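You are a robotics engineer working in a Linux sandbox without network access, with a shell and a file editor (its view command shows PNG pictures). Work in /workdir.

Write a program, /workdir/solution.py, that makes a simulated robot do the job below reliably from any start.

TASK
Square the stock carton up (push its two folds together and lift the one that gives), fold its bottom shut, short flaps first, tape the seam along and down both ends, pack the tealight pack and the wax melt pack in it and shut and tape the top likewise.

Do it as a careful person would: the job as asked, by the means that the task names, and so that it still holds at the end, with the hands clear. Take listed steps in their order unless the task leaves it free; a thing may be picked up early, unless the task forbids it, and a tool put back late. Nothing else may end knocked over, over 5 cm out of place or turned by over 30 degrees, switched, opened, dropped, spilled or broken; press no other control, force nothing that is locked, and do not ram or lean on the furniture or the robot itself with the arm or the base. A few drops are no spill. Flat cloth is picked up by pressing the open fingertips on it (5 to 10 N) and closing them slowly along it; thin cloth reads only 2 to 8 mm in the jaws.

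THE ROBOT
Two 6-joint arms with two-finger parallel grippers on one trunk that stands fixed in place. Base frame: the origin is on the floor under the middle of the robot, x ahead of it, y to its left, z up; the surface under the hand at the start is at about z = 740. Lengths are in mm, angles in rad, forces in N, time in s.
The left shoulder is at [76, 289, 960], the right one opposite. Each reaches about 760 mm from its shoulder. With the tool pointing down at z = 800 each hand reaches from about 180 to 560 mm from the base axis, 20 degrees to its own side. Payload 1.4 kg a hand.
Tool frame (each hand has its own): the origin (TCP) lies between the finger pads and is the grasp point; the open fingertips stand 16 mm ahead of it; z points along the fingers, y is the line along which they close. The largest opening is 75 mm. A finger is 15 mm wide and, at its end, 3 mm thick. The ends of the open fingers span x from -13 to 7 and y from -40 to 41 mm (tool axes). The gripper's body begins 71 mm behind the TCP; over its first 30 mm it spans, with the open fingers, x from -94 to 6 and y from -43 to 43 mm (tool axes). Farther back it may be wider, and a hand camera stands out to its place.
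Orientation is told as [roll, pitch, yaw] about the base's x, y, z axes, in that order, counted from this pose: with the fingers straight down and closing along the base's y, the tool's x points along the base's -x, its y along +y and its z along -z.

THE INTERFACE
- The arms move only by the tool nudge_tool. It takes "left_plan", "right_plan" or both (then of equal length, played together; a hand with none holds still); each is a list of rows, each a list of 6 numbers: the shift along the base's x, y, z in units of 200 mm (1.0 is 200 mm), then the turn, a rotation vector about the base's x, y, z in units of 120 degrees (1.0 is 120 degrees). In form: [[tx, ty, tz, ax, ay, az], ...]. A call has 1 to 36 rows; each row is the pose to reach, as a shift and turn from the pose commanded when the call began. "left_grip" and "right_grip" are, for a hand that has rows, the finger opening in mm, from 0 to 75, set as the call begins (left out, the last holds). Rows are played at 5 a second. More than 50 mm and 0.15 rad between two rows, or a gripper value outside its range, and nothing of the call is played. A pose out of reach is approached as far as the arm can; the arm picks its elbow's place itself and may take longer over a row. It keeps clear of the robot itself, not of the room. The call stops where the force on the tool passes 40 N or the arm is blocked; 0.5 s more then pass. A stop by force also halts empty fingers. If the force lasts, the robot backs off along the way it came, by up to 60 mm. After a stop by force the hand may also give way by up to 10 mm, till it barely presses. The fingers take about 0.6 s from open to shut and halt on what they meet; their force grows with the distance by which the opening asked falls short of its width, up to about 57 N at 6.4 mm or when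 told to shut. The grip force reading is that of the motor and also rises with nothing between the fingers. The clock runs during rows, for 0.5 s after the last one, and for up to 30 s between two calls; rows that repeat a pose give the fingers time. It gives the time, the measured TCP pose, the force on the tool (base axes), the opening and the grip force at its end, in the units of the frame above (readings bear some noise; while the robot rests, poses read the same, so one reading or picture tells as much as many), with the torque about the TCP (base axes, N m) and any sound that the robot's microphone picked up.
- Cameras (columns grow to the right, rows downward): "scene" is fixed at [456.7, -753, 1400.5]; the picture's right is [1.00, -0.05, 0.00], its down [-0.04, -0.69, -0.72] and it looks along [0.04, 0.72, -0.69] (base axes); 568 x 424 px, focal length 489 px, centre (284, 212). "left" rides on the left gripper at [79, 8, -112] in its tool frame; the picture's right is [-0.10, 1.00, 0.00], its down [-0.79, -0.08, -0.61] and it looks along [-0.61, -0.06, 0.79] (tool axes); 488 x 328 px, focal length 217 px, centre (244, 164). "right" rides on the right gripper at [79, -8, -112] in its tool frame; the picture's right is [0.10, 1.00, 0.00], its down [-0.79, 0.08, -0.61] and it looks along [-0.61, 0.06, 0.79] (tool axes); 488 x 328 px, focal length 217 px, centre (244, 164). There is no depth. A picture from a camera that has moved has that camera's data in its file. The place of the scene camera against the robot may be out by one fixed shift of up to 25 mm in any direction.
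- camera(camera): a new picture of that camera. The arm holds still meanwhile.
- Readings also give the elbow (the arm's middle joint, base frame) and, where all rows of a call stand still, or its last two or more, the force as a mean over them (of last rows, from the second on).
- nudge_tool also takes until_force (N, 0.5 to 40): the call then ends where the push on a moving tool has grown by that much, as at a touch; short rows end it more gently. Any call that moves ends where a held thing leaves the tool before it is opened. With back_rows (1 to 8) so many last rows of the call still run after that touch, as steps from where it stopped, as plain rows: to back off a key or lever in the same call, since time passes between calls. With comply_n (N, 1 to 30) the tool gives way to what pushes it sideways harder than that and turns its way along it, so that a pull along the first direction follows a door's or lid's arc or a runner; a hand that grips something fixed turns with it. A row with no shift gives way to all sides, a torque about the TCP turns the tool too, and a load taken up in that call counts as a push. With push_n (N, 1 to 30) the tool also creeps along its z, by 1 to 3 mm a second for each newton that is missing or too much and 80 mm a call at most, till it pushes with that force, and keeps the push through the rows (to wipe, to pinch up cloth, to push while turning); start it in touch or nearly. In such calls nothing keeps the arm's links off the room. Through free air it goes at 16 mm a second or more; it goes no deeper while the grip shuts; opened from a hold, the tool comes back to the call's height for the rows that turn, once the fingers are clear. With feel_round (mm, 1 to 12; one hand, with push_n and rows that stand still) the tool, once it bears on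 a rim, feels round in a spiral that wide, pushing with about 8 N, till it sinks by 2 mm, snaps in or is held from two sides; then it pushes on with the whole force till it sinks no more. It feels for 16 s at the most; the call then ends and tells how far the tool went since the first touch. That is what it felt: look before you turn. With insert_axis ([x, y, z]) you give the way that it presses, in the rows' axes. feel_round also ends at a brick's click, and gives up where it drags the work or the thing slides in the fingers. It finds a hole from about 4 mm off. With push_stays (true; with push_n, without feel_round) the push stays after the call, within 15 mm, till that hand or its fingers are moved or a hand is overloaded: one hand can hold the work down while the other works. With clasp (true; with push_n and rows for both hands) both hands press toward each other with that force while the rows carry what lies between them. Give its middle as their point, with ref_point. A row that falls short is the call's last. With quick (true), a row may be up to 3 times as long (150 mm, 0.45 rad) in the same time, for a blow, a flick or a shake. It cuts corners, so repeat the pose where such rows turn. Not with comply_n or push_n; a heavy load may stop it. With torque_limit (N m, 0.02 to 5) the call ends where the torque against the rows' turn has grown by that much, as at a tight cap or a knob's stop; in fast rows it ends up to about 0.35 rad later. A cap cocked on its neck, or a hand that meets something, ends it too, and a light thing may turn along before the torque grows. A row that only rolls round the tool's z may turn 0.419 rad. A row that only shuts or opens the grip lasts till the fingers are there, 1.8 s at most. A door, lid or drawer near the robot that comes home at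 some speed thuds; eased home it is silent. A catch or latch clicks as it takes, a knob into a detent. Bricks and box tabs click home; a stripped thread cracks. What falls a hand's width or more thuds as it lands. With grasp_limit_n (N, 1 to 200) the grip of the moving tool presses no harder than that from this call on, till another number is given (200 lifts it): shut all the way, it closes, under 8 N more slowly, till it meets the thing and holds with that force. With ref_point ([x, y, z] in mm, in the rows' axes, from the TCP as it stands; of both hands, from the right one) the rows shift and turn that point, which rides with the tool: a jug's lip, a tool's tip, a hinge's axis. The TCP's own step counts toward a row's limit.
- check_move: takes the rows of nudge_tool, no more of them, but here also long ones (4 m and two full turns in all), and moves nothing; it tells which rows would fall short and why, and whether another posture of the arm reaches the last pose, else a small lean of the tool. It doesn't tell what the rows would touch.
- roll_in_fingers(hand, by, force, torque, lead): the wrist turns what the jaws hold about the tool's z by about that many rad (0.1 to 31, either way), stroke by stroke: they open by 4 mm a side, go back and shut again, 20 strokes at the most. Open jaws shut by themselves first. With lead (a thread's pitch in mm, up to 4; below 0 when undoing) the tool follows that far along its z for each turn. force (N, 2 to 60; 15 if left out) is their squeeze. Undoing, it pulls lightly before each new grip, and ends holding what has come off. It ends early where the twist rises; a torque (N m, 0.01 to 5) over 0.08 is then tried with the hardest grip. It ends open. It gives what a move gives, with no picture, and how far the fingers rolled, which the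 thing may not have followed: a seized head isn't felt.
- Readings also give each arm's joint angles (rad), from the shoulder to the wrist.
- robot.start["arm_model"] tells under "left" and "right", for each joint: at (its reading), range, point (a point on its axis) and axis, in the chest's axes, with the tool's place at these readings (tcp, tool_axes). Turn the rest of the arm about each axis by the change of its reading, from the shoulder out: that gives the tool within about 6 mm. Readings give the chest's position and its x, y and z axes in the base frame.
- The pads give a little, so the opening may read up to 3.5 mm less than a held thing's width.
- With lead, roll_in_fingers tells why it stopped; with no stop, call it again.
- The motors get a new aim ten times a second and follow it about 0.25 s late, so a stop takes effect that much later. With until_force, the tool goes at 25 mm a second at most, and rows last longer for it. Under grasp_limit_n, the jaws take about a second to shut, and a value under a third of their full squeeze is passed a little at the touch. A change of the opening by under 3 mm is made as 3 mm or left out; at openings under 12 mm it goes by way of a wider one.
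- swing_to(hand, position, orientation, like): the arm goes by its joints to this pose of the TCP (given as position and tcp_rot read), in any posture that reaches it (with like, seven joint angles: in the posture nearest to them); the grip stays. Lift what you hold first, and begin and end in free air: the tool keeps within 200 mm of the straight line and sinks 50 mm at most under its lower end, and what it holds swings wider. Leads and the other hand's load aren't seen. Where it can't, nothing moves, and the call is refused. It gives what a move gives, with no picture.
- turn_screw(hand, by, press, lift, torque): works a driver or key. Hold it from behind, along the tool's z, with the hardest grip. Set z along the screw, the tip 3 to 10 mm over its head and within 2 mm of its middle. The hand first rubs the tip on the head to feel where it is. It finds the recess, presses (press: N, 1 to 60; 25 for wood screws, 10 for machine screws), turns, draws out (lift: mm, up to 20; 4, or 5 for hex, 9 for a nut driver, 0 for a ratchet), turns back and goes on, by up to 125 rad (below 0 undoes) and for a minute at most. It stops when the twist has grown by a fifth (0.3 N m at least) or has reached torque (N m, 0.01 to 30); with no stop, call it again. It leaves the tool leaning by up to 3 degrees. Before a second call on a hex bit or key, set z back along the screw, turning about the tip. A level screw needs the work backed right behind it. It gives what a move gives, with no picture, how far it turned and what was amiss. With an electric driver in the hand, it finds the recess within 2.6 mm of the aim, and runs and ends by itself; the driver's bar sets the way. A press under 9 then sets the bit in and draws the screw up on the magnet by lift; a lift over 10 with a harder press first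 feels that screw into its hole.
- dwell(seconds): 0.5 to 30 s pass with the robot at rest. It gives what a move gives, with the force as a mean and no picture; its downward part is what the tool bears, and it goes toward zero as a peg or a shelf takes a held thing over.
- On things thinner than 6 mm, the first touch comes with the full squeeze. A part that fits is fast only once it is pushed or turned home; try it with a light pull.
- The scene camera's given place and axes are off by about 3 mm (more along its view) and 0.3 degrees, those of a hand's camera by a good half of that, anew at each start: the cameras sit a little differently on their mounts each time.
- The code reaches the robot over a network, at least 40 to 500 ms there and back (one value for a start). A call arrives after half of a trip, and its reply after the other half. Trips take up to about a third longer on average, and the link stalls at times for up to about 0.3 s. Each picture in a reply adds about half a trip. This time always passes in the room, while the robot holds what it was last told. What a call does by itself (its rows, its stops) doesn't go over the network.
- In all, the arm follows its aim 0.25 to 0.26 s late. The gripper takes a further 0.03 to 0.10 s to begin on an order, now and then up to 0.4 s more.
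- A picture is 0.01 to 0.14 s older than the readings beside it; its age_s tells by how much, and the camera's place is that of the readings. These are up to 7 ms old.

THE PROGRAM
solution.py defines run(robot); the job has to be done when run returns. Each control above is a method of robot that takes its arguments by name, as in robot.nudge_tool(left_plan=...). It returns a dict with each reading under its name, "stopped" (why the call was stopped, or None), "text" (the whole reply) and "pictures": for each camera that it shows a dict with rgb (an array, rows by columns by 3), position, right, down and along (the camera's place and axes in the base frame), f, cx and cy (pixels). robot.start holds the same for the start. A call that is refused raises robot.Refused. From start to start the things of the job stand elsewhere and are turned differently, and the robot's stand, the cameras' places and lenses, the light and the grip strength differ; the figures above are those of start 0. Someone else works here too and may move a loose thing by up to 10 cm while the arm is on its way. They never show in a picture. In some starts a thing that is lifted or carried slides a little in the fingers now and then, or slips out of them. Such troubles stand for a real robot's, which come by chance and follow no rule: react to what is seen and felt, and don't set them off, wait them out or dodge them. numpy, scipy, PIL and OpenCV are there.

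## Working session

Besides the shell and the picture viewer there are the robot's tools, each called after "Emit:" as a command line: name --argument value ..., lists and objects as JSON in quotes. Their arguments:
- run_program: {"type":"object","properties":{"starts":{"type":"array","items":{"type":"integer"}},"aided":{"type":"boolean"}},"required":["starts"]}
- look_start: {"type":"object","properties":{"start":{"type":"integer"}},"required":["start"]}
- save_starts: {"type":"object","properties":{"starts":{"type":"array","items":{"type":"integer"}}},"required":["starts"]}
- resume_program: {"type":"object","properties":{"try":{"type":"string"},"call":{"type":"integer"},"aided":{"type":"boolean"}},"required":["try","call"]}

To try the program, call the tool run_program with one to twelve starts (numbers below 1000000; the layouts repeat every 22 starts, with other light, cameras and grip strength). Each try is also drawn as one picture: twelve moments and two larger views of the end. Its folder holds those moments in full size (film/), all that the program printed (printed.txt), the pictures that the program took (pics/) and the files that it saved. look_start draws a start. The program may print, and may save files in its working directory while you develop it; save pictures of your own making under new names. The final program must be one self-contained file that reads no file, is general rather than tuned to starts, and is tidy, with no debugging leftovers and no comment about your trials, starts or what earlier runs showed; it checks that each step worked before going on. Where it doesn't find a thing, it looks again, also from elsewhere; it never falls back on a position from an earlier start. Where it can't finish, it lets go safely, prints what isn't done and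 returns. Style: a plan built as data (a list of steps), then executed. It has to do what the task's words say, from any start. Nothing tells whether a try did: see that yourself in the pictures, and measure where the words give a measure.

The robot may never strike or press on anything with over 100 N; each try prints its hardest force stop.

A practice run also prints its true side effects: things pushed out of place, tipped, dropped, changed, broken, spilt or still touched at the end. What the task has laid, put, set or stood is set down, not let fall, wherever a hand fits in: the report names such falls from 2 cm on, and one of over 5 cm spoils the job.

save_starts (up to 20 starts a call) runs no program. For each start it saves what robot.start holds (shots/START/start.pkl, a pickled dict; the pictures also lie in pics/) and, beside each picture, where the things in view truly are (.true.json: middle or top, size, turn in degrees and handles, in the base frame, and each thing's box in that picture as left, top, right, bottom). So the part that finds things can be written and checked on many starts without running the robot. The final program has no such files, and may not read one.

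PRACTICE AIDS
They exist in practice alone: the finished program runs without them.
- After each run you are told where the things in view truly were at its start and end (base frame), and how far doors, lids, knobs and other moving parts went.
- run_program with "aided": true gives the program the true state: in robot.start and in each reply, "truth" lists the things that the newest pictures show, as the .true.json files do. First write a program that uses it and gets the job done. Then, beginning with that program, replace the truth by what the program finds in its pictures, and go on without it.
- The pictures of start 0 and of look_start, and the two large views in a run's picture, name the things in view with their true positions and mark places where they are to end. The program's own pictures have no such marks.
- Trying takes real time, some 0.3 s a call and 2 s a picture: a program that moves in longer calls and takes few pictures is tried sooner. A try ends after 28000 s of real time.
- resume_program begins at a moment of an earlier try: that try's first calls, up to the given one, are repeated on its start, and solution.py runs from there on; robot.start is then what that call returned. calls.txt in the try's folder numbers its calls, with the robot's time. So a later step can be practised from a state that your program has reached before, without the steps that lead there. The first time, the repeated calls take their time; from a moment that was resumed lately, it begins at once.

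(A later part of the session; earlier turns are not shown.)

```bash
cd /workdir && ls && wc -l *.py && cat mk.sh last.sh
```

```text
an.py
bot.py
coll.py
dry.py
e1.py
e2.py
e3.py
e4.py
fold.py
gun.py
kin.py
last.sh
lib0.py
mk.sh
mont.py
pics
runs
sh.py
shots
solution.py
sq.py
start0
tab.py
tape.py
v
   35 an.py
   95 bot.py
   34 coll.py
   29 dry.py
   27 e1.py
    8 e2.py
   17 e3.py
   15 e4.py
   50 fold.py
   21 gun.py
   55 kin.py
   27 lib0.py
   11 mont.py
   12 sh.py
  335 solution.py
   77 sq.py
   11 tab.py
   22 tape.py
  881 total
#!/bin/bash
cat kin.py bot.py "$@" > solution.py
#!/bin/bash
d=$(ls -d /workdir/runs/*_start${1:-*} | sort | tail -1); echo $d; sed 's/ n [0-9]* err [0-9.]*//' $d/out.txt
```

```bash
cd /workdir && cat kin.py bot.py gun.py
```

```text
import numpy as np
from scipy.spatial.transform import Rotation as Rot
DOWN=np.diag([-1.,1.,-1.])
X,Y,Z=np.eye(3)
def V(*a): return np.array(a,float)
def unit(v): v=np.asarray(v,float); return v/np.linalg.norm(v)
def rpy2R(r): return Rot.from_euler('xyz',r).as_matrix()@DOWN
def R2rpy(R): return Rot.from_matrix(R@DOWN.T).as_euler('xyz')
def rot(axis,deg): return Rot.from_rotvec(unit(axis)*np.radians(deg)).as_matrix()
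def tool(z,x=None,y=None):
    z=unit(z)
    if x is not None:
        x=unit(x-z*(z@x)); y=np.cross(z,x)
    else:
        y=unit(y-z*(z@y)); x=np.cross(y,z)
    return np.column_stack([x,y,z])
BASE={'left':V(60,300,960),'right':V(60,-300,960)}
SGN={'left':-1,'right':1}
LIM=np.array([[-2.583,3.019],[-1.536,2.059],[0.035,3.054],[-1.536,1.536],[0.035,3.107],[-2.059,2.059]])
L1,L2,OFF,L3,L4,CR=264.,252.2,0.2403,73.9,166.4,44.2
def rz(a): c,s=np.cos(a),np.sin(a); return np.array([[c,-s,0],[s,c,0],[0,0,1]])
def ry(a): c,s=np.cos(a),np.sin(a); return np.array([[c,0,s],[0,1,0],[-s,0,c]])
def rx(a): c,s=np.cos(a),np.sin(a); return np.array([[1,0,0],[0,c,-s],[0,s,c]])
def fk(h,q,full=False):
    g=SGN[h]
    A=rz(g*q[0]); S=BASE[h]+A@V(20,0,0)
    E=S+A@ry(q[1])@V(0,0,L1)
    P=E+A@ry(q[1]+q[2]-OFF)@V(0,0,L2)
    B=A@ry(q[1]+q[2]+q[3]); W=P+B@V(0,0,L3)
    C=B@rx(g*(q[4]-np.pi/2))
    R=C@rz(g*q[5])
    p=W+R@V(CR,0,L4)
    if full: return p,R,[BASE[h],S,E,P,W,W],[g*Z,A[:,1],A[:,1],A[:,1],g*B[:,0],g*C[:,2]]
    return p,R
def ik(h,p,R):
    g=SGN[h]; W=p-R@V(CR,0,L4)-BASE[h]
    a=np.arctan2(W[1],W[0]); Rl=rz(-a)@R; z=Rl[:,2]
    yaw=np.arcsin(np.clip(-z[1],-1,1)); pit=np.arctan2(z[0],z[2])
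    if pit<-1: pit+=2*np.pi
    M=(ry(pit)@rx(yaw)).T@Rl; roll=np.arctan2(M[1,0],M[0,0])
    r=np.hypot(W[0],W[1])-20-L3*np.sin(pit); zz=W[2]-L3*np.cos(pit)
    d=np.hypot(r,zz); c=(d*d-L1*L1-L2*L2)/(2*L1*L2)
    e=np.arccos(np.clip(c,-1,1))
    q2=np.arctan2(r,zz)-np.arctan2(L2*np.sin(e),L1+L2*np.cos(e)); q4=e+OFF
    q=V(g*a,q2,q4,pit-q2-q4,np.pi/2+g*yaw,g*roll)
    m=min((q-LIM[:,0]).min(),(LIM[:,1]-q).min(),(L1+L2-d)/100)
    return q,m
def q6(j): return np.delete(np.array(j,float),2)
KJ=V(80,80,80,10,10,10)
def jac(h,q):
    p,R,P,A=fk(h,q,True)
    return np.array([np.r_[np.cross(a,p-o)/1000,a] for o,a in zip(P,A)]).T
def loaded(h,pose,F,T=(0,0,0)):
    q,_=ik(h,*pose)
    return fk(h,q+jac(h,q).T@np.r_[F,T]/KJ)
import pickle, time, re
HANDS=('left','right')
def rotvec(R): return Rot.from_matrix(R).as_rotvec()
def fromvec(w): return Rot.from_rotvec(w).as_matrix()
def between(a,b,t): return a[0]+(b[0]-a[0])*t, fromvec(rotvec(b[1]@a[1].T)*t)@a[1]
_out=open('out.txt','w')
def print(*a): _out.write(' '.join(str(x) for x in a)+'\n'); _out.flush()
np.set_printoptions(precision=1,suppress=True,linewidth=200)
def I(v): return '('+','.join('%.0f'%x for x in v)+')'
class Bot:
    def __init__(s,robot,resume=None):
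        s.mem={}; s.track=[]
        s.r=robot; s.last=robot.start; s.log=[]; s.T={}; s.moved=HANDS
        if 'left_position' not in s.last: s.last=robot.dwell(seconds=0.5)
        s.cmd={h:s.pose(h) for h in HANDS}; s.note(robot.start); s.hist={}
        if resume:
            try:
                H=pickle.load(open(f'/workdir/runs/{resume}/hist.pkl','rb')); t=max(k for k in H if k<=s.last['time_s']+0.01); s.cmd=H[t][0]; s.mem=H[t][1]
            except Exception as e: print('no hist',e)
    def note(s,r):
        s.fresh=[t['name'].replace('stock carton ','') for t in r.get('truth') or []]
        for t in r.get('truth') or []: s.T[t['name'].replace('stock carton ','')]=t
    def pose(s,h): return V(*s.last[h+'_position']),rpy2R(s.last[h+'_tcp_rot'])
    def q(s,h): return q6(s.last[h+'_joint angles'])
    def force(s,h): return V(*s.last[h+'_force'])
    def show(s,tag=''):
        o=f"[{tag}] t={s.last['time_s']}"
        for h in HANDS: 
            if h in s.moved: o+=f" | {h[0].upper()} {I(s.pose(h)[0])} e{I(s.pose(h)[0]-s.cmd[h][0])} F{I(s.force(h))} w{s.last[h+'_grip_width']:.0f}"
        print(o)
        for l in s.last['text'].split('\n'):
            if not re.match(r'(left_|right_|time_s|chest|left joints|right joints|stops so far|stopped in)',l): print('     >',l[:300])
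    def go(s,left=None,right=None,step=30,astep=0.12,grip={},hold=0,tag=None,**kw):
        tg={h:(v if isinstance(v,list) else [v]) for h,v in(('left',left),('right',right)) if v is not None}
        s.moved=list(tg)
        m=max(len(v) for v in tg.values())
        tg={h:[s.cmd[h]]+[(V(*p),R) for p,R in v]+[(V(*v[-1][0]),v[-1][1])]*(m-len(v)) for h,v in tg.items()}
        rows={h:[] for h in tg}
        for i in range(m):
            n=1
            for h,v in tg.items():
                n=max(n,int(np.ceil(np.linalg.norm(v[i+1][0]-v[i][0])/step)),int(np.ceil(np.linalg.norm(rotvec(v[i+1][1]@v[i][1].T))/astep)))
            for h,v in tg.items(): rows[h]+=[between(v[i],v[i+1],k/n) for k in range(1,n+1)]
        for h in rows: rows[h]+=[rows[h][-1]]*hold
        for h in rows:
            bad=[(k,np.round(ik(h,*p)[0],2)) for k,p in enumerate(rows[h]) if ik(h,*p)[1]<0]
            if bad: print('  !! out of reach',tag,h,len(bad),'of',len(rows[h]),bad[0][0],[float(x) for x in bad[0][1]],[float(x) for x in bad[-1][1]])
        N=len(next(iter(rows.values())))
        for k in range(0,N,36):
            a=dict(kw)
            for h in rows:
                p0,R0=s.cmd[h]
                a[h+'_plan']=[[float(x) for x in np.r_[(p-p0)/200,rotvec(R@R0.T)/np.radians(120)]] for p,R in rows[h][k:k+36]]
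                if h in grip and k==0: a[h+'_grip']=grip[h]
                s.cmd[h]=rows[h][k:k+36][-1]
            s.last=s.r.nudge_tool(**a); s.note(s.last)
            for h in rows: s.track.append((h,[ik(h,*p)[0] for p in rows[h][k:k+36]],s.q(h),s.force(h),tag))
            if 'out of reach' in s.last['text']:
                s.show('REACH'); s.save(); raise RuntimeError('reach')
            if s.last['stopped']:
                s.show('stopped '+str(s.last['stopped']))
                for h in rows: s.cmd[h]=s.pose(h)
                s.hist[s.last['time_s']]=(dict(s.cmd),dict(s.mem)); return False
            s.hist[s.last['time_s']]=(dict(s.cmd),dict(s.mem))
        if tag is not None: s.show(tag)
        return True
    def settle(s,tag=None,n=2,tol=2.5,**tg):
        for k in range(n):
            e={h:(p-s.pose(h)[0],R@s.pose(h)[1].T) for h,(p,R) in tg.items()}
            if max(np.linalg.norm(d) for d,_ in e.values())<tol: break
            s.go(**{h:(s.cmd[h][0]+d,T@s.cmd[h][1]) for h,(d,T) in e.items()},hold=1)
        if tag: print(' settled',tag,{h:I(s.pose(h)[0]-p) for h,(p,R) in tg.items()})
    def arc(s,h,*poses,n=8):
        qs=[ik(h,*p)[0] for p in (s.cmd[h],)+poses]
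        return [fk(h,a+(c-a)*k/n) for a,c in zip(qs,qs[1:]) for k in range(1,n+1)]
    def shift(s,h,d,**kw): return s.go(**{h:(s.cmd[h][0]+d,s.cmd[h][1])},**kw)
    def grip(s,hold=3,**g):
        kw={k:g.pop(k) for k in list(g) if k not in HANDS}
        return s.go(**{h:s.cmd[h] for h in g},grip=g,hold=hold,**kw)
    def look(s,*cams,tag=''):
        for c in cams:
            r=s.r.camera(camera=c); s.note(r)
            s.log.append(dict(cam=c,tag=tag,cmd=dict(s.cmd),pic=r['pictures'][c],truth=r.get('truth'),state={k:v for k,v in s.last.items() if k not in('pictures','truth','text')}))
        return s.log[-1]['pic']
    def save(s): pickle.dump(s.track,open('track.pkl','wb')); pickle.dump(s.hist,open('hist.pkl','wb')); pickle.dump(s.log,open('log.pkl','wb'))
    def angles(s,only=''):
        c=s.T.get('stock carton',{})
        print(f'   ',c.get('centre'),c.get('yaw'),c.get('tilt'),' '.join(f"{''.join(w[0] for w in n.replace(' flap','').split())}={t['now']:g}" for n,t in sorted(s.T.items()) if 'now' in t and n in s.fresh and only in n))
    def flat(s):
        T=s.T; bw=V(*T['back wall']['centre']); v=unit(V(*T['back top flap']['centre'])-V(*T['back bottom flap']['centre'])); u=np.cross(v,Z)
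        o=bw-160*u; o[2]=740; return o,u,v
    def tip(s,h): p,R=s.pose(h); return p+16*R[:,2]
def sind(a): return np.sin(np.radians(a))
def cosd(a): return np.cos(np.radians(a))
def at(tip,R,off=(0,0,16)): return tip-R@V(*off),R
def gun_frame(b):
    t=b.T['blue tape gun']; return V(*t['centre']),rot(Z,t['yaw'])
def gun_grip(G,rev,beta=0,at=V(-55,-17,-2)):
    c,R=G; x,y,z=R.T
    return c+R@at,tool(sind(beta)*x-cosd(beta)*z,x=rev*x)
def up(p,d): return p[0]+d*Z,p[1]
READY=(V(420,-500,769),rot(Z,50))
def gun_move(b,A,B,beta=20):
    a=gun_grip(A,-1,beta); c=gun_grip(B,-1,beta)
    b.go(right=up(a,90),grip={'right':60}); b.go(right=a,tag='at gun',step=20,hold=1)
    b.grip(right=0,tag='shut'); b.go(right=up(a,40),tag='lift',hold=2); b.look('scene','right'); print(b.T['blue tape gun'])
    b.go(right=[up(c,40),c],tag='set',hold=1); b.grip(right=60); b.go(right=up(c,80))
def hand_for(roller,t,lam,G):
    x=-cosd(lam)*Z-sind(lam)*t; y=-t*cosd(lam)+Z*sind(lam); R=np.column_stack([x,y,np.cross(x,y)])
    return gun_grip((roller-R@V(141.5,-50.5,0),R),1,*G)
def gun_loaded(b,roller,t,lam,G,F=V(0,0,0)):
    p,R=hand_for(roller,t,lam,G); W=4.5*Z; com=p+70*R[:,0]
    return loaded('right',(p,R),W+F,(np.cross(com-p,W)+np.cross(roller-p,F))/1000)
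def roller_at(b,G):
    p,R=b.pose('right'); p0,R0=gun_grip((V(0,0,0),np.eye(3)),1,*G); Rg=R@R0.T
    return p+Rg@(V(141.5,-50.5,0)-p0),Rg
```

```bash
cd /workdir && cat sq.py fold.py tape.py e4.py
```

```text
def box(b,cams=('scene','left','right')):
    """true tube frame: centre, [u,v,w], alpha"""
    T={}
    for c in cams:
        b.look(c); T.update({n:b.T[n] for n in b.fresh})
    al=[T[n]['now'] for n in('left wall','right wall') if n in T]+[180-T[n]['now'] for n in('back wall',) if n in T]
    a=al[0] if al else 90; e=V(cosd(a),0,sind(a)); n=V(-sind(a),0,cosd(a))
    W={'front':(V(0,0,0),Z,51),'left':(V(-110,0,1.75)+80*e+1.75*n,-n,47),'right':(V(110,0,1.75)+80*e-1.75*n,n,47),'back':(160*e+3.5*Z,-Z,51)}
    P=[];Q=[]
    for k,(c,inw,h) in W.items():
        nm='stock carton' if k=='front' else k+' wall'
        if nm in T: P.append(c);Q.append(T[nm]['centre'])
        for s,f in((1,'top'),(-1,'bottom')):
            t=T.get(f'{k} {f} flap')
            if t: P.append(c+s*Y*(h+40*cosd(t['now'])+1.75*sind(t['now']))+inw*(40*sind(t['now'])+1.75*(1-cosd(t['now'])))); Q.append(t['centre'])
    P=np.array(P)-(80*e+1.75*Z);Q=np.array(Q,float); R=Rot.align_vectors(Q-Q.mean(0),P-P.mean(0))[0].as_matrix(); c=Q.mean(0)-R@P.mean(0)
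    print('  box',I(c),'u',I(100*R[:,0]),'v',I(100*R[:,1]),'a',a,'n',len(P),'err %.1f'%np.abs(P@R.T+c-Q).max(),' '.join(f"{''.join(w[0] for w in n.split()[:2])}={t['now']:.0f}" for n,t in sorted(T.items()) if 'flap' in n and abs(t['now'])>3))
    return c,R,a
def lean(h,p,out=0,side=0):
    """tool pointing down, leaning away from the arm's base"""
    r=unit((p-BASE[h])*V(1,1,0)); return tool(-Z+np.tan(np.radians(out))*r+np.tan(np.radians(side))*SGN[h]*Y,x=-r)
def drag(b,goal=V(465,-130,740)):
    for k in range(5):
        c,R,a=box(b); c[2]=740; u=R[:,0]; turn=(-90-np.degrees(np.arctan2(u[1],u[0]))+180)%360-180
        if k==4 or abs(turn)<4 and np.linalg.norm(c-goal)<20: return c-79*u,u,R[:,1]
        t=np.clip(turn,-50,50); d=rot(Z,-t/2)@Y*100
        def P(h,s,z,F=0):
            p=c+(goal-c)*s-SGN[h]*(rot(Z,t*s)@d)+z*Z
            return loaded(h,at(p,lean(h,p,25)),-F*Z)
        b.go(**{h:b.arc(h,P(h,0,70)) for h in HANDS},grip={'left':0,'right':0})
        b.go(**{h:P(h,0,9,5) for h in HANDS},tag='press',step=15,hold=1)
        b.go(**{h:[P(h,s,9,5) for s in np.linspace(0.2,1.05,5)] for h in HANDS},tag='drag',step=15,hold=1)
        b.go(**{h:[P(h,1,25),P(h,1,150)] for h in HANDS})
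def square(b,o,u,v):
    RL=tool(1.1*u+0.1*v-Z,x=-v)
    def RR(phi): return tool(-np.tan(np.radians(phi))*u+0.4*v-Z,x=-v)
    pl=o-110*u; pr=o+270*u
    b.go(left=b.arc('left',at(pl-25*u+100*Z,RL)),right=b.arc('right',at(pr+20*u+100*Z,RR(0))),grip={'left':0,'right':0})
    b.go(left=at(pl-15*u-2*Z,RL),right=at(pr+18*u-2*Z,RR(0)),step=15)
    def fold(a): return pl+(222+160*cosd(a))*u+160*sind(a)*Z
    def P(a,F):
        B=fold(a); d=unit(B-pl); phi=np.interp(a,[0,45,90,135],[0,-18,-18,0])
        return loaded('left',at(pl,RL),F*(d@u)*u-2*Z),loaded('right',at(B-4*Z,RR(phi)),-F*d)
    def push(*aF,see=False):
        L,R=zip(*[P(*x) for x in aF]); b.go(left=list(L),right=list(R),tag=str(aF[-1]),step=10,hold=1)
        print('    D %.0f'%np.linalg.norm(b.tip('right')-b.tip('left')))
        if see: box(b,['scene'])
    push((0,5),(0,12))
    push((6,18),(12,27))
    push((25,16),(40,11))
    push((60,8),(80,7),(100,7))
    push((115,8),(128,9),(138,10))
    b.go(right=b.cmd['right'],hold=4)
    L,R=zip(*[P(*x) for x in((120,4),(100,0))])
    b.go(left=[L[0],at(pl-30*u+10*Z,RL),at(pl-70*u+40*Z,RL),at(pl-70*u+120*Z,RL)],right=list(R)+[at(fold(80)+25*u+5*Z,RR(0)),at(fold(80)+70*u-40*v+10*Z,RR(10))],step=15,tag='away')
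def pinch_roll(b,c,n,h1,goal,yaw=0,depth=18):
    """tube lying with open flaps toward the robot -> flaps up"""
    f=np.cross(n,Z); turn=yaw+np.degrees(np.arctan2(n[0],n[1]))
    def P(h,th,rel,dz=0,back=0,W=0):
        s=th/90; T=rot(Z,s*turn)@rot(n,th)
        R=tool(f*cosd(rel)-Z*sind(rel),x=-Z)
        m=c+(goal-c)*s; m[2]=740+83.5*cosd(th)+h1*sind(th)+dz
        p=m+T@(-SGN[h]*111.75*n-(127-depth+back)*f-5*Z)
        return loaded(h,(p,T@R),W*Z)
    def both(*a,**k): return {h:P(h,*a,**k) for h in HANDS}
    b.go(**{h:b.arc(h,P(h,0,50,130,45),P(h,0,30,15,45)) for h in HANDS},grip={'left':50,'right':50},tag='before')
    b.go(**both(0,24),tag='in',step=12,hold=1)
    b.grip(left=0,right=0,tag='pinch',grasp_limit_n=200)
    b.go(**{h:[P(h,0,24,20,W=1)]+[P(h,t,24,25,W=1) for t in (10,20,30,40,48)] for h in HANDS},tag='half',step=15,hold=1); box(b,['scene'])
    for h in HANDS:
        b.grip(**{h:0},grasp_limit_n=4,tag='light')
        b.go(**{h:P(h,48,-25,25,W=1)},tag='back',astep=0.08,hold=1)
        b.grip(**{h:0},grasp_limit_n=200,tag='firm'); box(b,['scene'])
    b.go(**{h:[P(h,t,-25,25,W=1) for t in (60,70,80,90)] for h in HANDS},tag='full',step=15,hold=1); box(b,['scene'])
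    b.go(**both(90,-25,-5),tag='set',step=8,hold=1); box(b,['scene'])
    b.grip(left=40,right=40)
    b.go(**both(90,-40,0,60),tag='clear')
def frame(c,R):
    """level frame of a standing carton: n along the seam (to the left), f away from the robot"""
    n=unit(R[:,0]*V(1,1,0)); n*=np.sign(n[1]); return c,n,np.cross(n,Z)
def leaning(h,n,side,out):
    f=np.cross(n,Z); return rot(f,SGN[h]*side)@tool(f*sind(out)-Z*cosd(out),x=-f)
def short_pose(h,K,a,side,out=20,F=0,r=62,gap=0,w=0,df=0):
    c,n,f=K; s=-SGN[h]; d=cosd(a)*Z-s*sind(a)*n; m=s*cosd(a)*n+sind(a)*Z
    R=leaning(h,n,side,out); y=np.sign(R[:,1]@n)*s
    return loaded(h,at(c+s*110*n+47*Z+df*f+r*d+(3.5+gap)*m,R,(0,y*w/2,16)),-F*m)
def fold_short(b,K):
    c,n,f=K; L,Rr='left','right'
    def stop(h,gap): return short_pose(h,K,0,50,25,r=-20,gap=gap)
    b.grip(left=40); p,R=b.cmd[L]
    b.go(left=[(p+55*Z-25*f,R),short_pose(L,K,0,25,25,r=105,gap=50)])
    b.go(left=[stop(L,40),stop(L,6)],grip={L:0},tag='stop')
    p,R=b.cmd[Rr]; H=c-110*n+47*Z; p=p+15*Z
    b.go(right=[(H+rot(f,-a)@(p-H),rot(f,-a)@R) for a in (0,15,30,44)],astep=0.1,tag='bend'); box(b,['scene'])
    def P(h,a,F=0,gap=0,w=75,r=None,side=None):
        A=[20,45,70,90,120,160]
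        return short_pose(h,K,a,side or np.interp(a,A,[35,28,22,20,18,10]),22,F,r or np.interp(a,A,[66,63,58,55,55,48]),gap,-w,-10)
    def crease(h,a0):
        for A in (np.linspace(a0,55,5),(70,85,100,115)):
            b.go(**{h:[P(h,a,np.interp(a-a0,[0,20],[1,5.5])) for a in A]},step=12,tag='fold',hold=1); box(b,['scene'])
        b.go(**{h:P(h,130,3,w=55)},grip={h:55},hold=1,step=8); b.go(**{h:P(h,150,2,w=35)},grip={h:35},hold=1,step=8,tag='35'); box(b,['scene'])
        b.go(**{h:P(h,165,1,w=20)},grip={h:20},hold=2,step=8,tag='20'); box(b,['scene'])
    def leave(h):
        b.go(**{h:P(h,125)},grip={h:75},step=10); b.go(**{h:[P(h,90),P(h,60,gap=15),P(h,0,r=100,gap=20)]},tag='off'); box(b,['scene'])
    b.grip(right=40); b.go(right=[P(Rr,40,r=120,side=-20),P(Rr,10,r=110,gap=20)]); b.go(right=P(Rr,15,gap=15),grip={Rr:75},hold=1); box(b,['scene'])
    crease(Rr,18)
    b.go(left=[stop(L,40),P(L,0,gap=20)],grip={L:75},tag='swap')
    crease(L,0)
    leave(Rr); leave(L)
def long_pose(h,K,a,F=0,r=62,gap=0,out=15):
    c,n,f=K; s=SGN[h]; d=cosd(a)*Z-s*sind(a)*f; m=s*cosd(a)*f+sind(a)*Z
    R=leaning(h,n,40,{'left':30,'right':out}[h])
    return loaded(h,at(c+s*80*f+51*Z-15*n+r*d+(3.5+gap)*m,R),-F*m)
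def fold_long(b,K):
    def P(*a,**k): return {h:long_pose(h,K,*a,**k) for h in HANDS}
    b.go(**{h:b.arc(h,long_pose(h,K,0,r=108,gap=22,out=28)) for h in HANDS},grip={'left':0,'right':0},tag='above')
    b.go(**P(0,gap=22,r=66,out=22),tag='beside')
    for A in ((0,15,30,45),(60,75,90)):
        b.go(**{h:[long_pose(h,K,a,np.interp(a,[0,20,75,90],[1,6,7,10]),r=np.interp(a,[45,90],[64,52])) for a in A] for h in HANDS},step=12,tag='long',hold=1); box(b,['scene'])
    b.go(**{h:[long_pose(h,K,70,r=50,gap=10),long_pose(h,K,45,r=70,gap=35)] for h in HANDS},tag='up'); box(b,['scene'])
def press_pose(K,along,z,F=0):
    c,n,f=K; R=tool(-Z*cosd(45)-n*sind(45),x=n)
    return loaded('left',at(c+along*n+(55+z)*Z,R),-F*Z)
def hold_down(b,K,along=70):
    b.go(left=b.arc('left',press_pose(K,along,95)),grip={'left':75})
    b.go(left=[press_pose(K,along,45),press_pose(K,along,20,8)],step=15)
    b.go(left=press_pose(K,along,0,18),grip={'left':45},step=8,hold=2,tag='held'); box(b,['scene'])
class Roller:
    """steers the gun's roller: position along the surface, force against it"""
    def __init__(s,b,K,G): s.b,s.K,s.G=b,K,G; s.W=np.zeros(6); s.o=K[0]+55*Z; s.A=np.column_stack([K[1],K[2],Z])
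    def now(s):
        r,Rg=roller_at(s.b,s.G); x=Rg[:,0]; return s.A.T@(r-s.o),np.degrees(np.arctan2(-x@s.K[1],-x[2]))
    def step(s,al,z,lam,phi=None,N=0,gain=0.8,tag=None):
        """phi: direction of the surface normal, -90 start wall, 0 top, 90 far wall"""
        b=s.b; n=s.K[1]; r=s.o+s.A@V(al,0,z); rm,_=roller_at(b,s.G)
        if phi is not None:
            m=sind(phi)*n+cosd(phi)*Z; r=r+m*np.clip((rm-r)@m,-15,15); s.W[:3]-=m*(s.W[:3]@m+N)
        pose=hand_for(r,n,lam,s.G); p,R=pose
        cmd=loaded('right',pose,4.5*Z+s.W[:3],(np.cross(70*R[:,0],4.5*Z)+np.cross(r-p,s.W[:3]))/1000+s.W[3:])
        b.go(right=cmd,step=10,astep=0.08)
        rm,_=roller_at(b,s.G); e=np.r_[(r-rm)/1000,rotvec(R@b.pose('right')[1].T)]
        J=jac('right',b.q('right')); J[:3]+=np.cross(J[3:].T,(rm-b.pose('right')[0])/1000).T; C=J@np.diag(1/KJ)@J.T
        if phi is not None:
            u=np.r_[m,0,0,0]; Kc=np.linalg.inv(C); e=e-u*(e@u); dW=Kc@e; dW-=u*(dW@u)
        else: dW=np.linalg.solve(C,e)
        s.W=np.clip(s.W+gain*dW,-V(12,12,14,2,2,2),V(12,12,14,2,2,2))
        x,l=s.now(); heard=' '.join(re.findall(r'heard: (.*)',b.last['text']))
        print(f'  to ({al:.0f},{z:.0f},{lam:.0f}) at',I(x),'%.0f'%l,'W',I(s.A.T@s.W[:3]),np.round(s.A.T@s.W[3:],1),'F',I(s.A.T@b.force('right')),heard)
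        return x
def run(robot):
    b=Bot(robot,'035_start9')
    K=frame(*box(b)[:2]); c,n,f=K
    G=(0,V(-55,-17,-7)); T=Roller(b,K,G)
    for k in range(2): x=T.step(-135,-50,0)
    x=T.step(-125,-50,0,-90,5); x=T.step(-125,-50,0,-90,5); a0=x[0]
    z=-50
    while z<30 and x[0]<a0+8:
        z+=12 if z<-10 else 5; x=T.step(a0,z,0,-90,5 if z<0 else 3)
    pull=T.W[2]; T.W[:3]=T.A@V(max(pull,2),T.W[:3]@f,0); al=x[0]
    while al<-25:
        al+=10 if al<-90 else 20; x=T.step(al,12,np.interp(al,[-110,-60],[3,12]),0,8)
    box(b,['scene','left'])
    b.go(left=[press_pose(K,70,0,5),press_pose(K,85,25),press_pose(K,220,90)],tag='left off'); box(b,['scene','left'])
    b.save()
```

```bash
cd /workdir && cat dry.py sh.py coll.py; cat runs/035_start9/out.txt | cut -c1-220; cat runs/035_start9/calls.txt | tail -32
```

```text
import sys,os,pickle,json,runpy,glob
from kin import *
class Fake:
    class Refused(Exception): pass
    def __init__(s,i):
        if i.isdigit():
            s.start=pickle.load(open(f'/workdir/shots/{int(i)%22}/start.pkl','rb'))
            s.start['truth']=[t for c in ('scene','left','right') for t in json.load(open(f'/workdir/shots/{int(i)%22}/pics/000_{c}.true.json'))['things']]
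        else:
            log=pickle.load(open(i+'/log.pkl','rb')); k=int(sys.argv[2]) if len(sys.argv)>2 else -1
            s.start=dict(log[k]['state'],truth=[t for e in log[:k]+[log[k]] for t in e['truth']],text='',pictures={c:log[k]['pic'] for c in('scene','left','right')})
        s.s=dict(s.start)
    def nudge_tool(s,**a):
        s.s=dict(s.s)
        for h in('left','right'):
            if h+'_plan' in a:
                r=V(*a[h+'_plan'][-1]); p=V(*s.s[h+'_position'])+r[:3]*200; R=Rot.from_rotvec(r[3:]*np.radians(120)).as_matrix()@rpy2R(s.s[h+'_tcp_rot'])
                s.s[h+'_position']=list(p); s.s[h+'_tcp_rot']=list(R2rpy(R)); s.s[h+'_joint angles']=list(np.insert(ik(h,p,R)[0],2,0))
        return s.s
    def swing_to(s,hand,position,orientation,**k):
        s.s=dict(s.s); s.s[hand+'_position']=position; s.s[hand+'_tcp_rot']=orientation; return s.s
    def camera(s,camera): return dict(s.start,truth=s.start['truth'])
    def dwell(s,seconds): return s.s
os.makedirs('/tmp/dry',exist_ok=True); f=Fake(sys.argv[1]); os.chdir('/tmp/dry')
try: runpy.run_path('/workdir/solution.py')['run'](f)
finally:
    for l in open('out.txt'):
        if '!!' in l: print(l.rstrip())
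print('dry ok')
import sys,glob
from an import *
d=sorted(glob.glob('/workdir/runs/*_start'+(sys.argv[4] if len(sys.argv)>4 else '*')))[-1]
fs=sorted(glob.glob(d+'/pics/*.png'))
sel=sys.argv[1]
if ':' in sel or ',' in sel or sel.lstrip('-').isdigit():
    fs=eval('fs['+sel+']') if ':' in sel else [fs[int(i)] for i in sel.split(',') if i]
else: fs=[f for f in fs if sel in f.split('/')[-1]]
ims=[]
for f in fs:
    im=np.array(Image.open(f).convert('RGB')); cv2.putText(im,f.split('/')[-1][:-4],(2,14),0,0.55,(0,255,0),1); ims.append(im)
sheet(ims,'/workdir/v/a.png',int(sys.argv[2]),float(sys.argv[3])); print(len(fs))
from kin import *
def sind(a): return np.sin(np.radians(a))
def cosd(a): return np.cos(np.radians(a))
def seg(a,b,n): return np.linspace(V(*a),V(*b),n)
def parts(h,pose,w):
    p,R=pose; P={}
    poly=[(5,16),(-7,16),(-30,-18),(-55,-45),(-92,-65),(-92,-78),(7,-78),(5,16)]
    e=np.vstack([seg(a,b,8) for a,b in zip(poly,poly[1:])]); th=np.interp(e[:,1],[-70,16],[26,3])
    for nm,s in(('f+',1),('f-',-1)):
        q=np.vstack([np.c_[e[:,0],s*(w/2+k*th),e[:,1]] for k in(0,1)]); P[nm]=(q[q[:,2]<0]@R.T+p,0); P['t'+nm[1]]=(q[q[:,2]>=0]@R.T+p,0)
    P['body']=(np.array([(x,y,z) for x in np.linspace(-94,6,6) for y in np.linspace(-43,43,7) for z in(-71,-86,-101)])@R.T+p,0)
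    cy=8*-SGN[h]
    P['rod']=(seg((-20,0,-115),(85,cy,-118),15)@R.T+p,6); P['cam']=(V(85,cy,-118)[None]@R.T+p,17)
    P['wrist']=(seg((-44,0,-110),(-44,0,-166),4)@R.T+p,32)
    _,_,J,_=fk(h,ik(h,p,R)[0],True); P['motor']=(seg(J[3],J[4],4),38); P['forearm']=(seg(J[2],J[3],14),28)
    return P
def plates(K,fl,low=131):
    """upper flaps: fl=(left,right,near,far) angles"""
    c,n,f=K; B={}
    for nm,o,t,half,hh,a in(('L',n*110,f,77,47,fl[0]),('R',-n*110,f,77,47,fl[1]),('N',-f*80,n,109,51,fl[2]),('F',f*80,n,109,51,fl[3])):
        m=unit(o); d=cosd(a)*Z-sind(a)*m; e=cosd(a)*m+sind(a)*Z
        B[nm]=(c+o+hh*Z+40*d+1.75*e,np.column_stack([d,t,e]),V(40,half,1.75))
        B[nm.lower()]=(c+o+1.75*m+(hh-low)/2*Z,np.column_stack([Z,t,m]),V((hh+low)/2,half+5,1.75))
    return B
def dist(P,B,lim=25):
    o={}
    for a,(q,r) in P.items():
        for k,(c,R,s) in B.items():
            d=np.abs((q-c)@R)-s; d=(np.linalg.norm(np.maximum(d,0),axis=1)+np.minimum(d.max(1),0)).min()-r
            if d<lim: o[a+':'+k]=int(round(d))
    return o
def report(tag,h,pose,w,K,fl,low=131): print(tag,'m %.2f'%ik(h,*pose)[1],dist(parts(h,pose,w),plates(K,fl,low)))
def apart(A,B):
    return min((np.linalg.norm(q[:,None]-p[None],axis=2).min()-r-s,a,b) for a,(q,r) in A.items() for b,(p,s) in B.items())
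  box (461,-85,871) u (-2,-100,-0) v (-0,0,-100) a 88.1 n 12 err 1.1 bb=47 fb=47 lb=89 rb=95
 settled gun {'right': '(-1,-1,-1)'}
[shut] t=158.1 | R (392,-560,760) e(3,-0,11) F(-0,0,1) w22
[lift] t=159.3 | R (386,-561,820) e(-8,-1,-12) F(-3,2,-7) w22
[ready] t=164.7 | R (467,-321,1103) e(2,-2,-37) F(4,-2,-1) w22
[held] t=172.4 | L (459,1,935) e(33,-38,80) F(0,0,19) w45
  box (465,-85,870) u (-3,-100,0) v (-0,-0,-100) a 88.0 n 8 err 1.6 bb=87 fb=90 lb=90 rb=95
  box (465,-85,870) u (-3,-100,0) v (-0,-0,-100) a 88.0 n 10 err 1.5 bb=87 fb=90 lb=90 rb=95
   roller (-200,9,-19) gun true-model (-4,-0,-4) []
 settled near {'right': '(-1,-1,-2)'}
  box (465,-85,870) u (-3,-100,0) v (-0,-0,-100) a 88.0 n 10 err 1.5 bb=87 fb=90 lb=90 rb=95
   roller (-146,-1,-52) gun true-model (-3,0,-3) []
[touch] t=177.7 | R (463,-245,1076) e(-3,-25,-51) F(-5,-7,-6) w22
     > heard: rip
  box (465,-85,870) u (-3,-100,0) v (-0,-0,-100) a 88.0 n 10 err 1.5 bb=87 fb=90 lb=90 rb=95
   roller (-124,2,-45) gun true-model (-3,-3,-3) []
[up] t=180.0 | R (468,-244,1116) e(4,-23,-56) F(0,-5,-7) w22
     > heard: rip
  box (465,-85,870) u (-3,-100,0) v (-0,-0,-100) a 88.0 n 10 err 1.5 bb=87 fb=90 lb=90 rb=95
   roller (-124,4,-6) gun true-model (-3,-2,-4) []
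[corner] t=183.8 | R (461,-170,1083) e(-4,-13,-25) F(-7,-7,-8) w22
     > heard: snap
  box (465,-84,870) u (-2,-100,0) v (-0,-0,-100) a 88.0 n 9 err 1.3 bb=87 fb=90 lb=90
   roller (-126,-37,-34) gun true-model (-2,-1,-3) []
[along] t=186.1 | R (463,-146,1080) e(-3,-39,-30) F(1,-7,-3) w22
  box (465,-84,870) u (-3,-100,0) v (-0,-0,-100) a 88.1 n 9 err 1.3 bb=87 fb=90 lb=90
   roller (-123,-42,-30) gun true-model (-2,-4,-3) []
106 147.6 s camera
107 153.0 s nudge_tool
108 153.1 s camera
109 153.3 s camera
110 153.4 s camera
111 155.3 s nudge_tool
112 156.3 s nudge_tool
113 158.1 s nudge_tool
114 159.3 s nudge_tool
115 164.7 s nudge_tool
116 167.0 s nudge_tool
117 169.4 s nudge_tool
118 172.4 s nudge_tool
119 172.5 s camera
120 172.6 s camera
121 172.8 s camera
122 174.0 s nudge_tool
123 175.0 s nudge_tool
124 175.1 s camera
125 175.3 s camera
126 177.7 s nudge_tool
127 177.8 s camera
128 178.0 s camera
129 180.0 s nudge_tool
130 180.1 s camera
131 180.3 s camera
132 183.8 s nudge_tool
133 183.8 s camera
134 184.0 s camera
135 186.1 s nudge_tool
136 186.2 s camera
137 186.3 s camera
```

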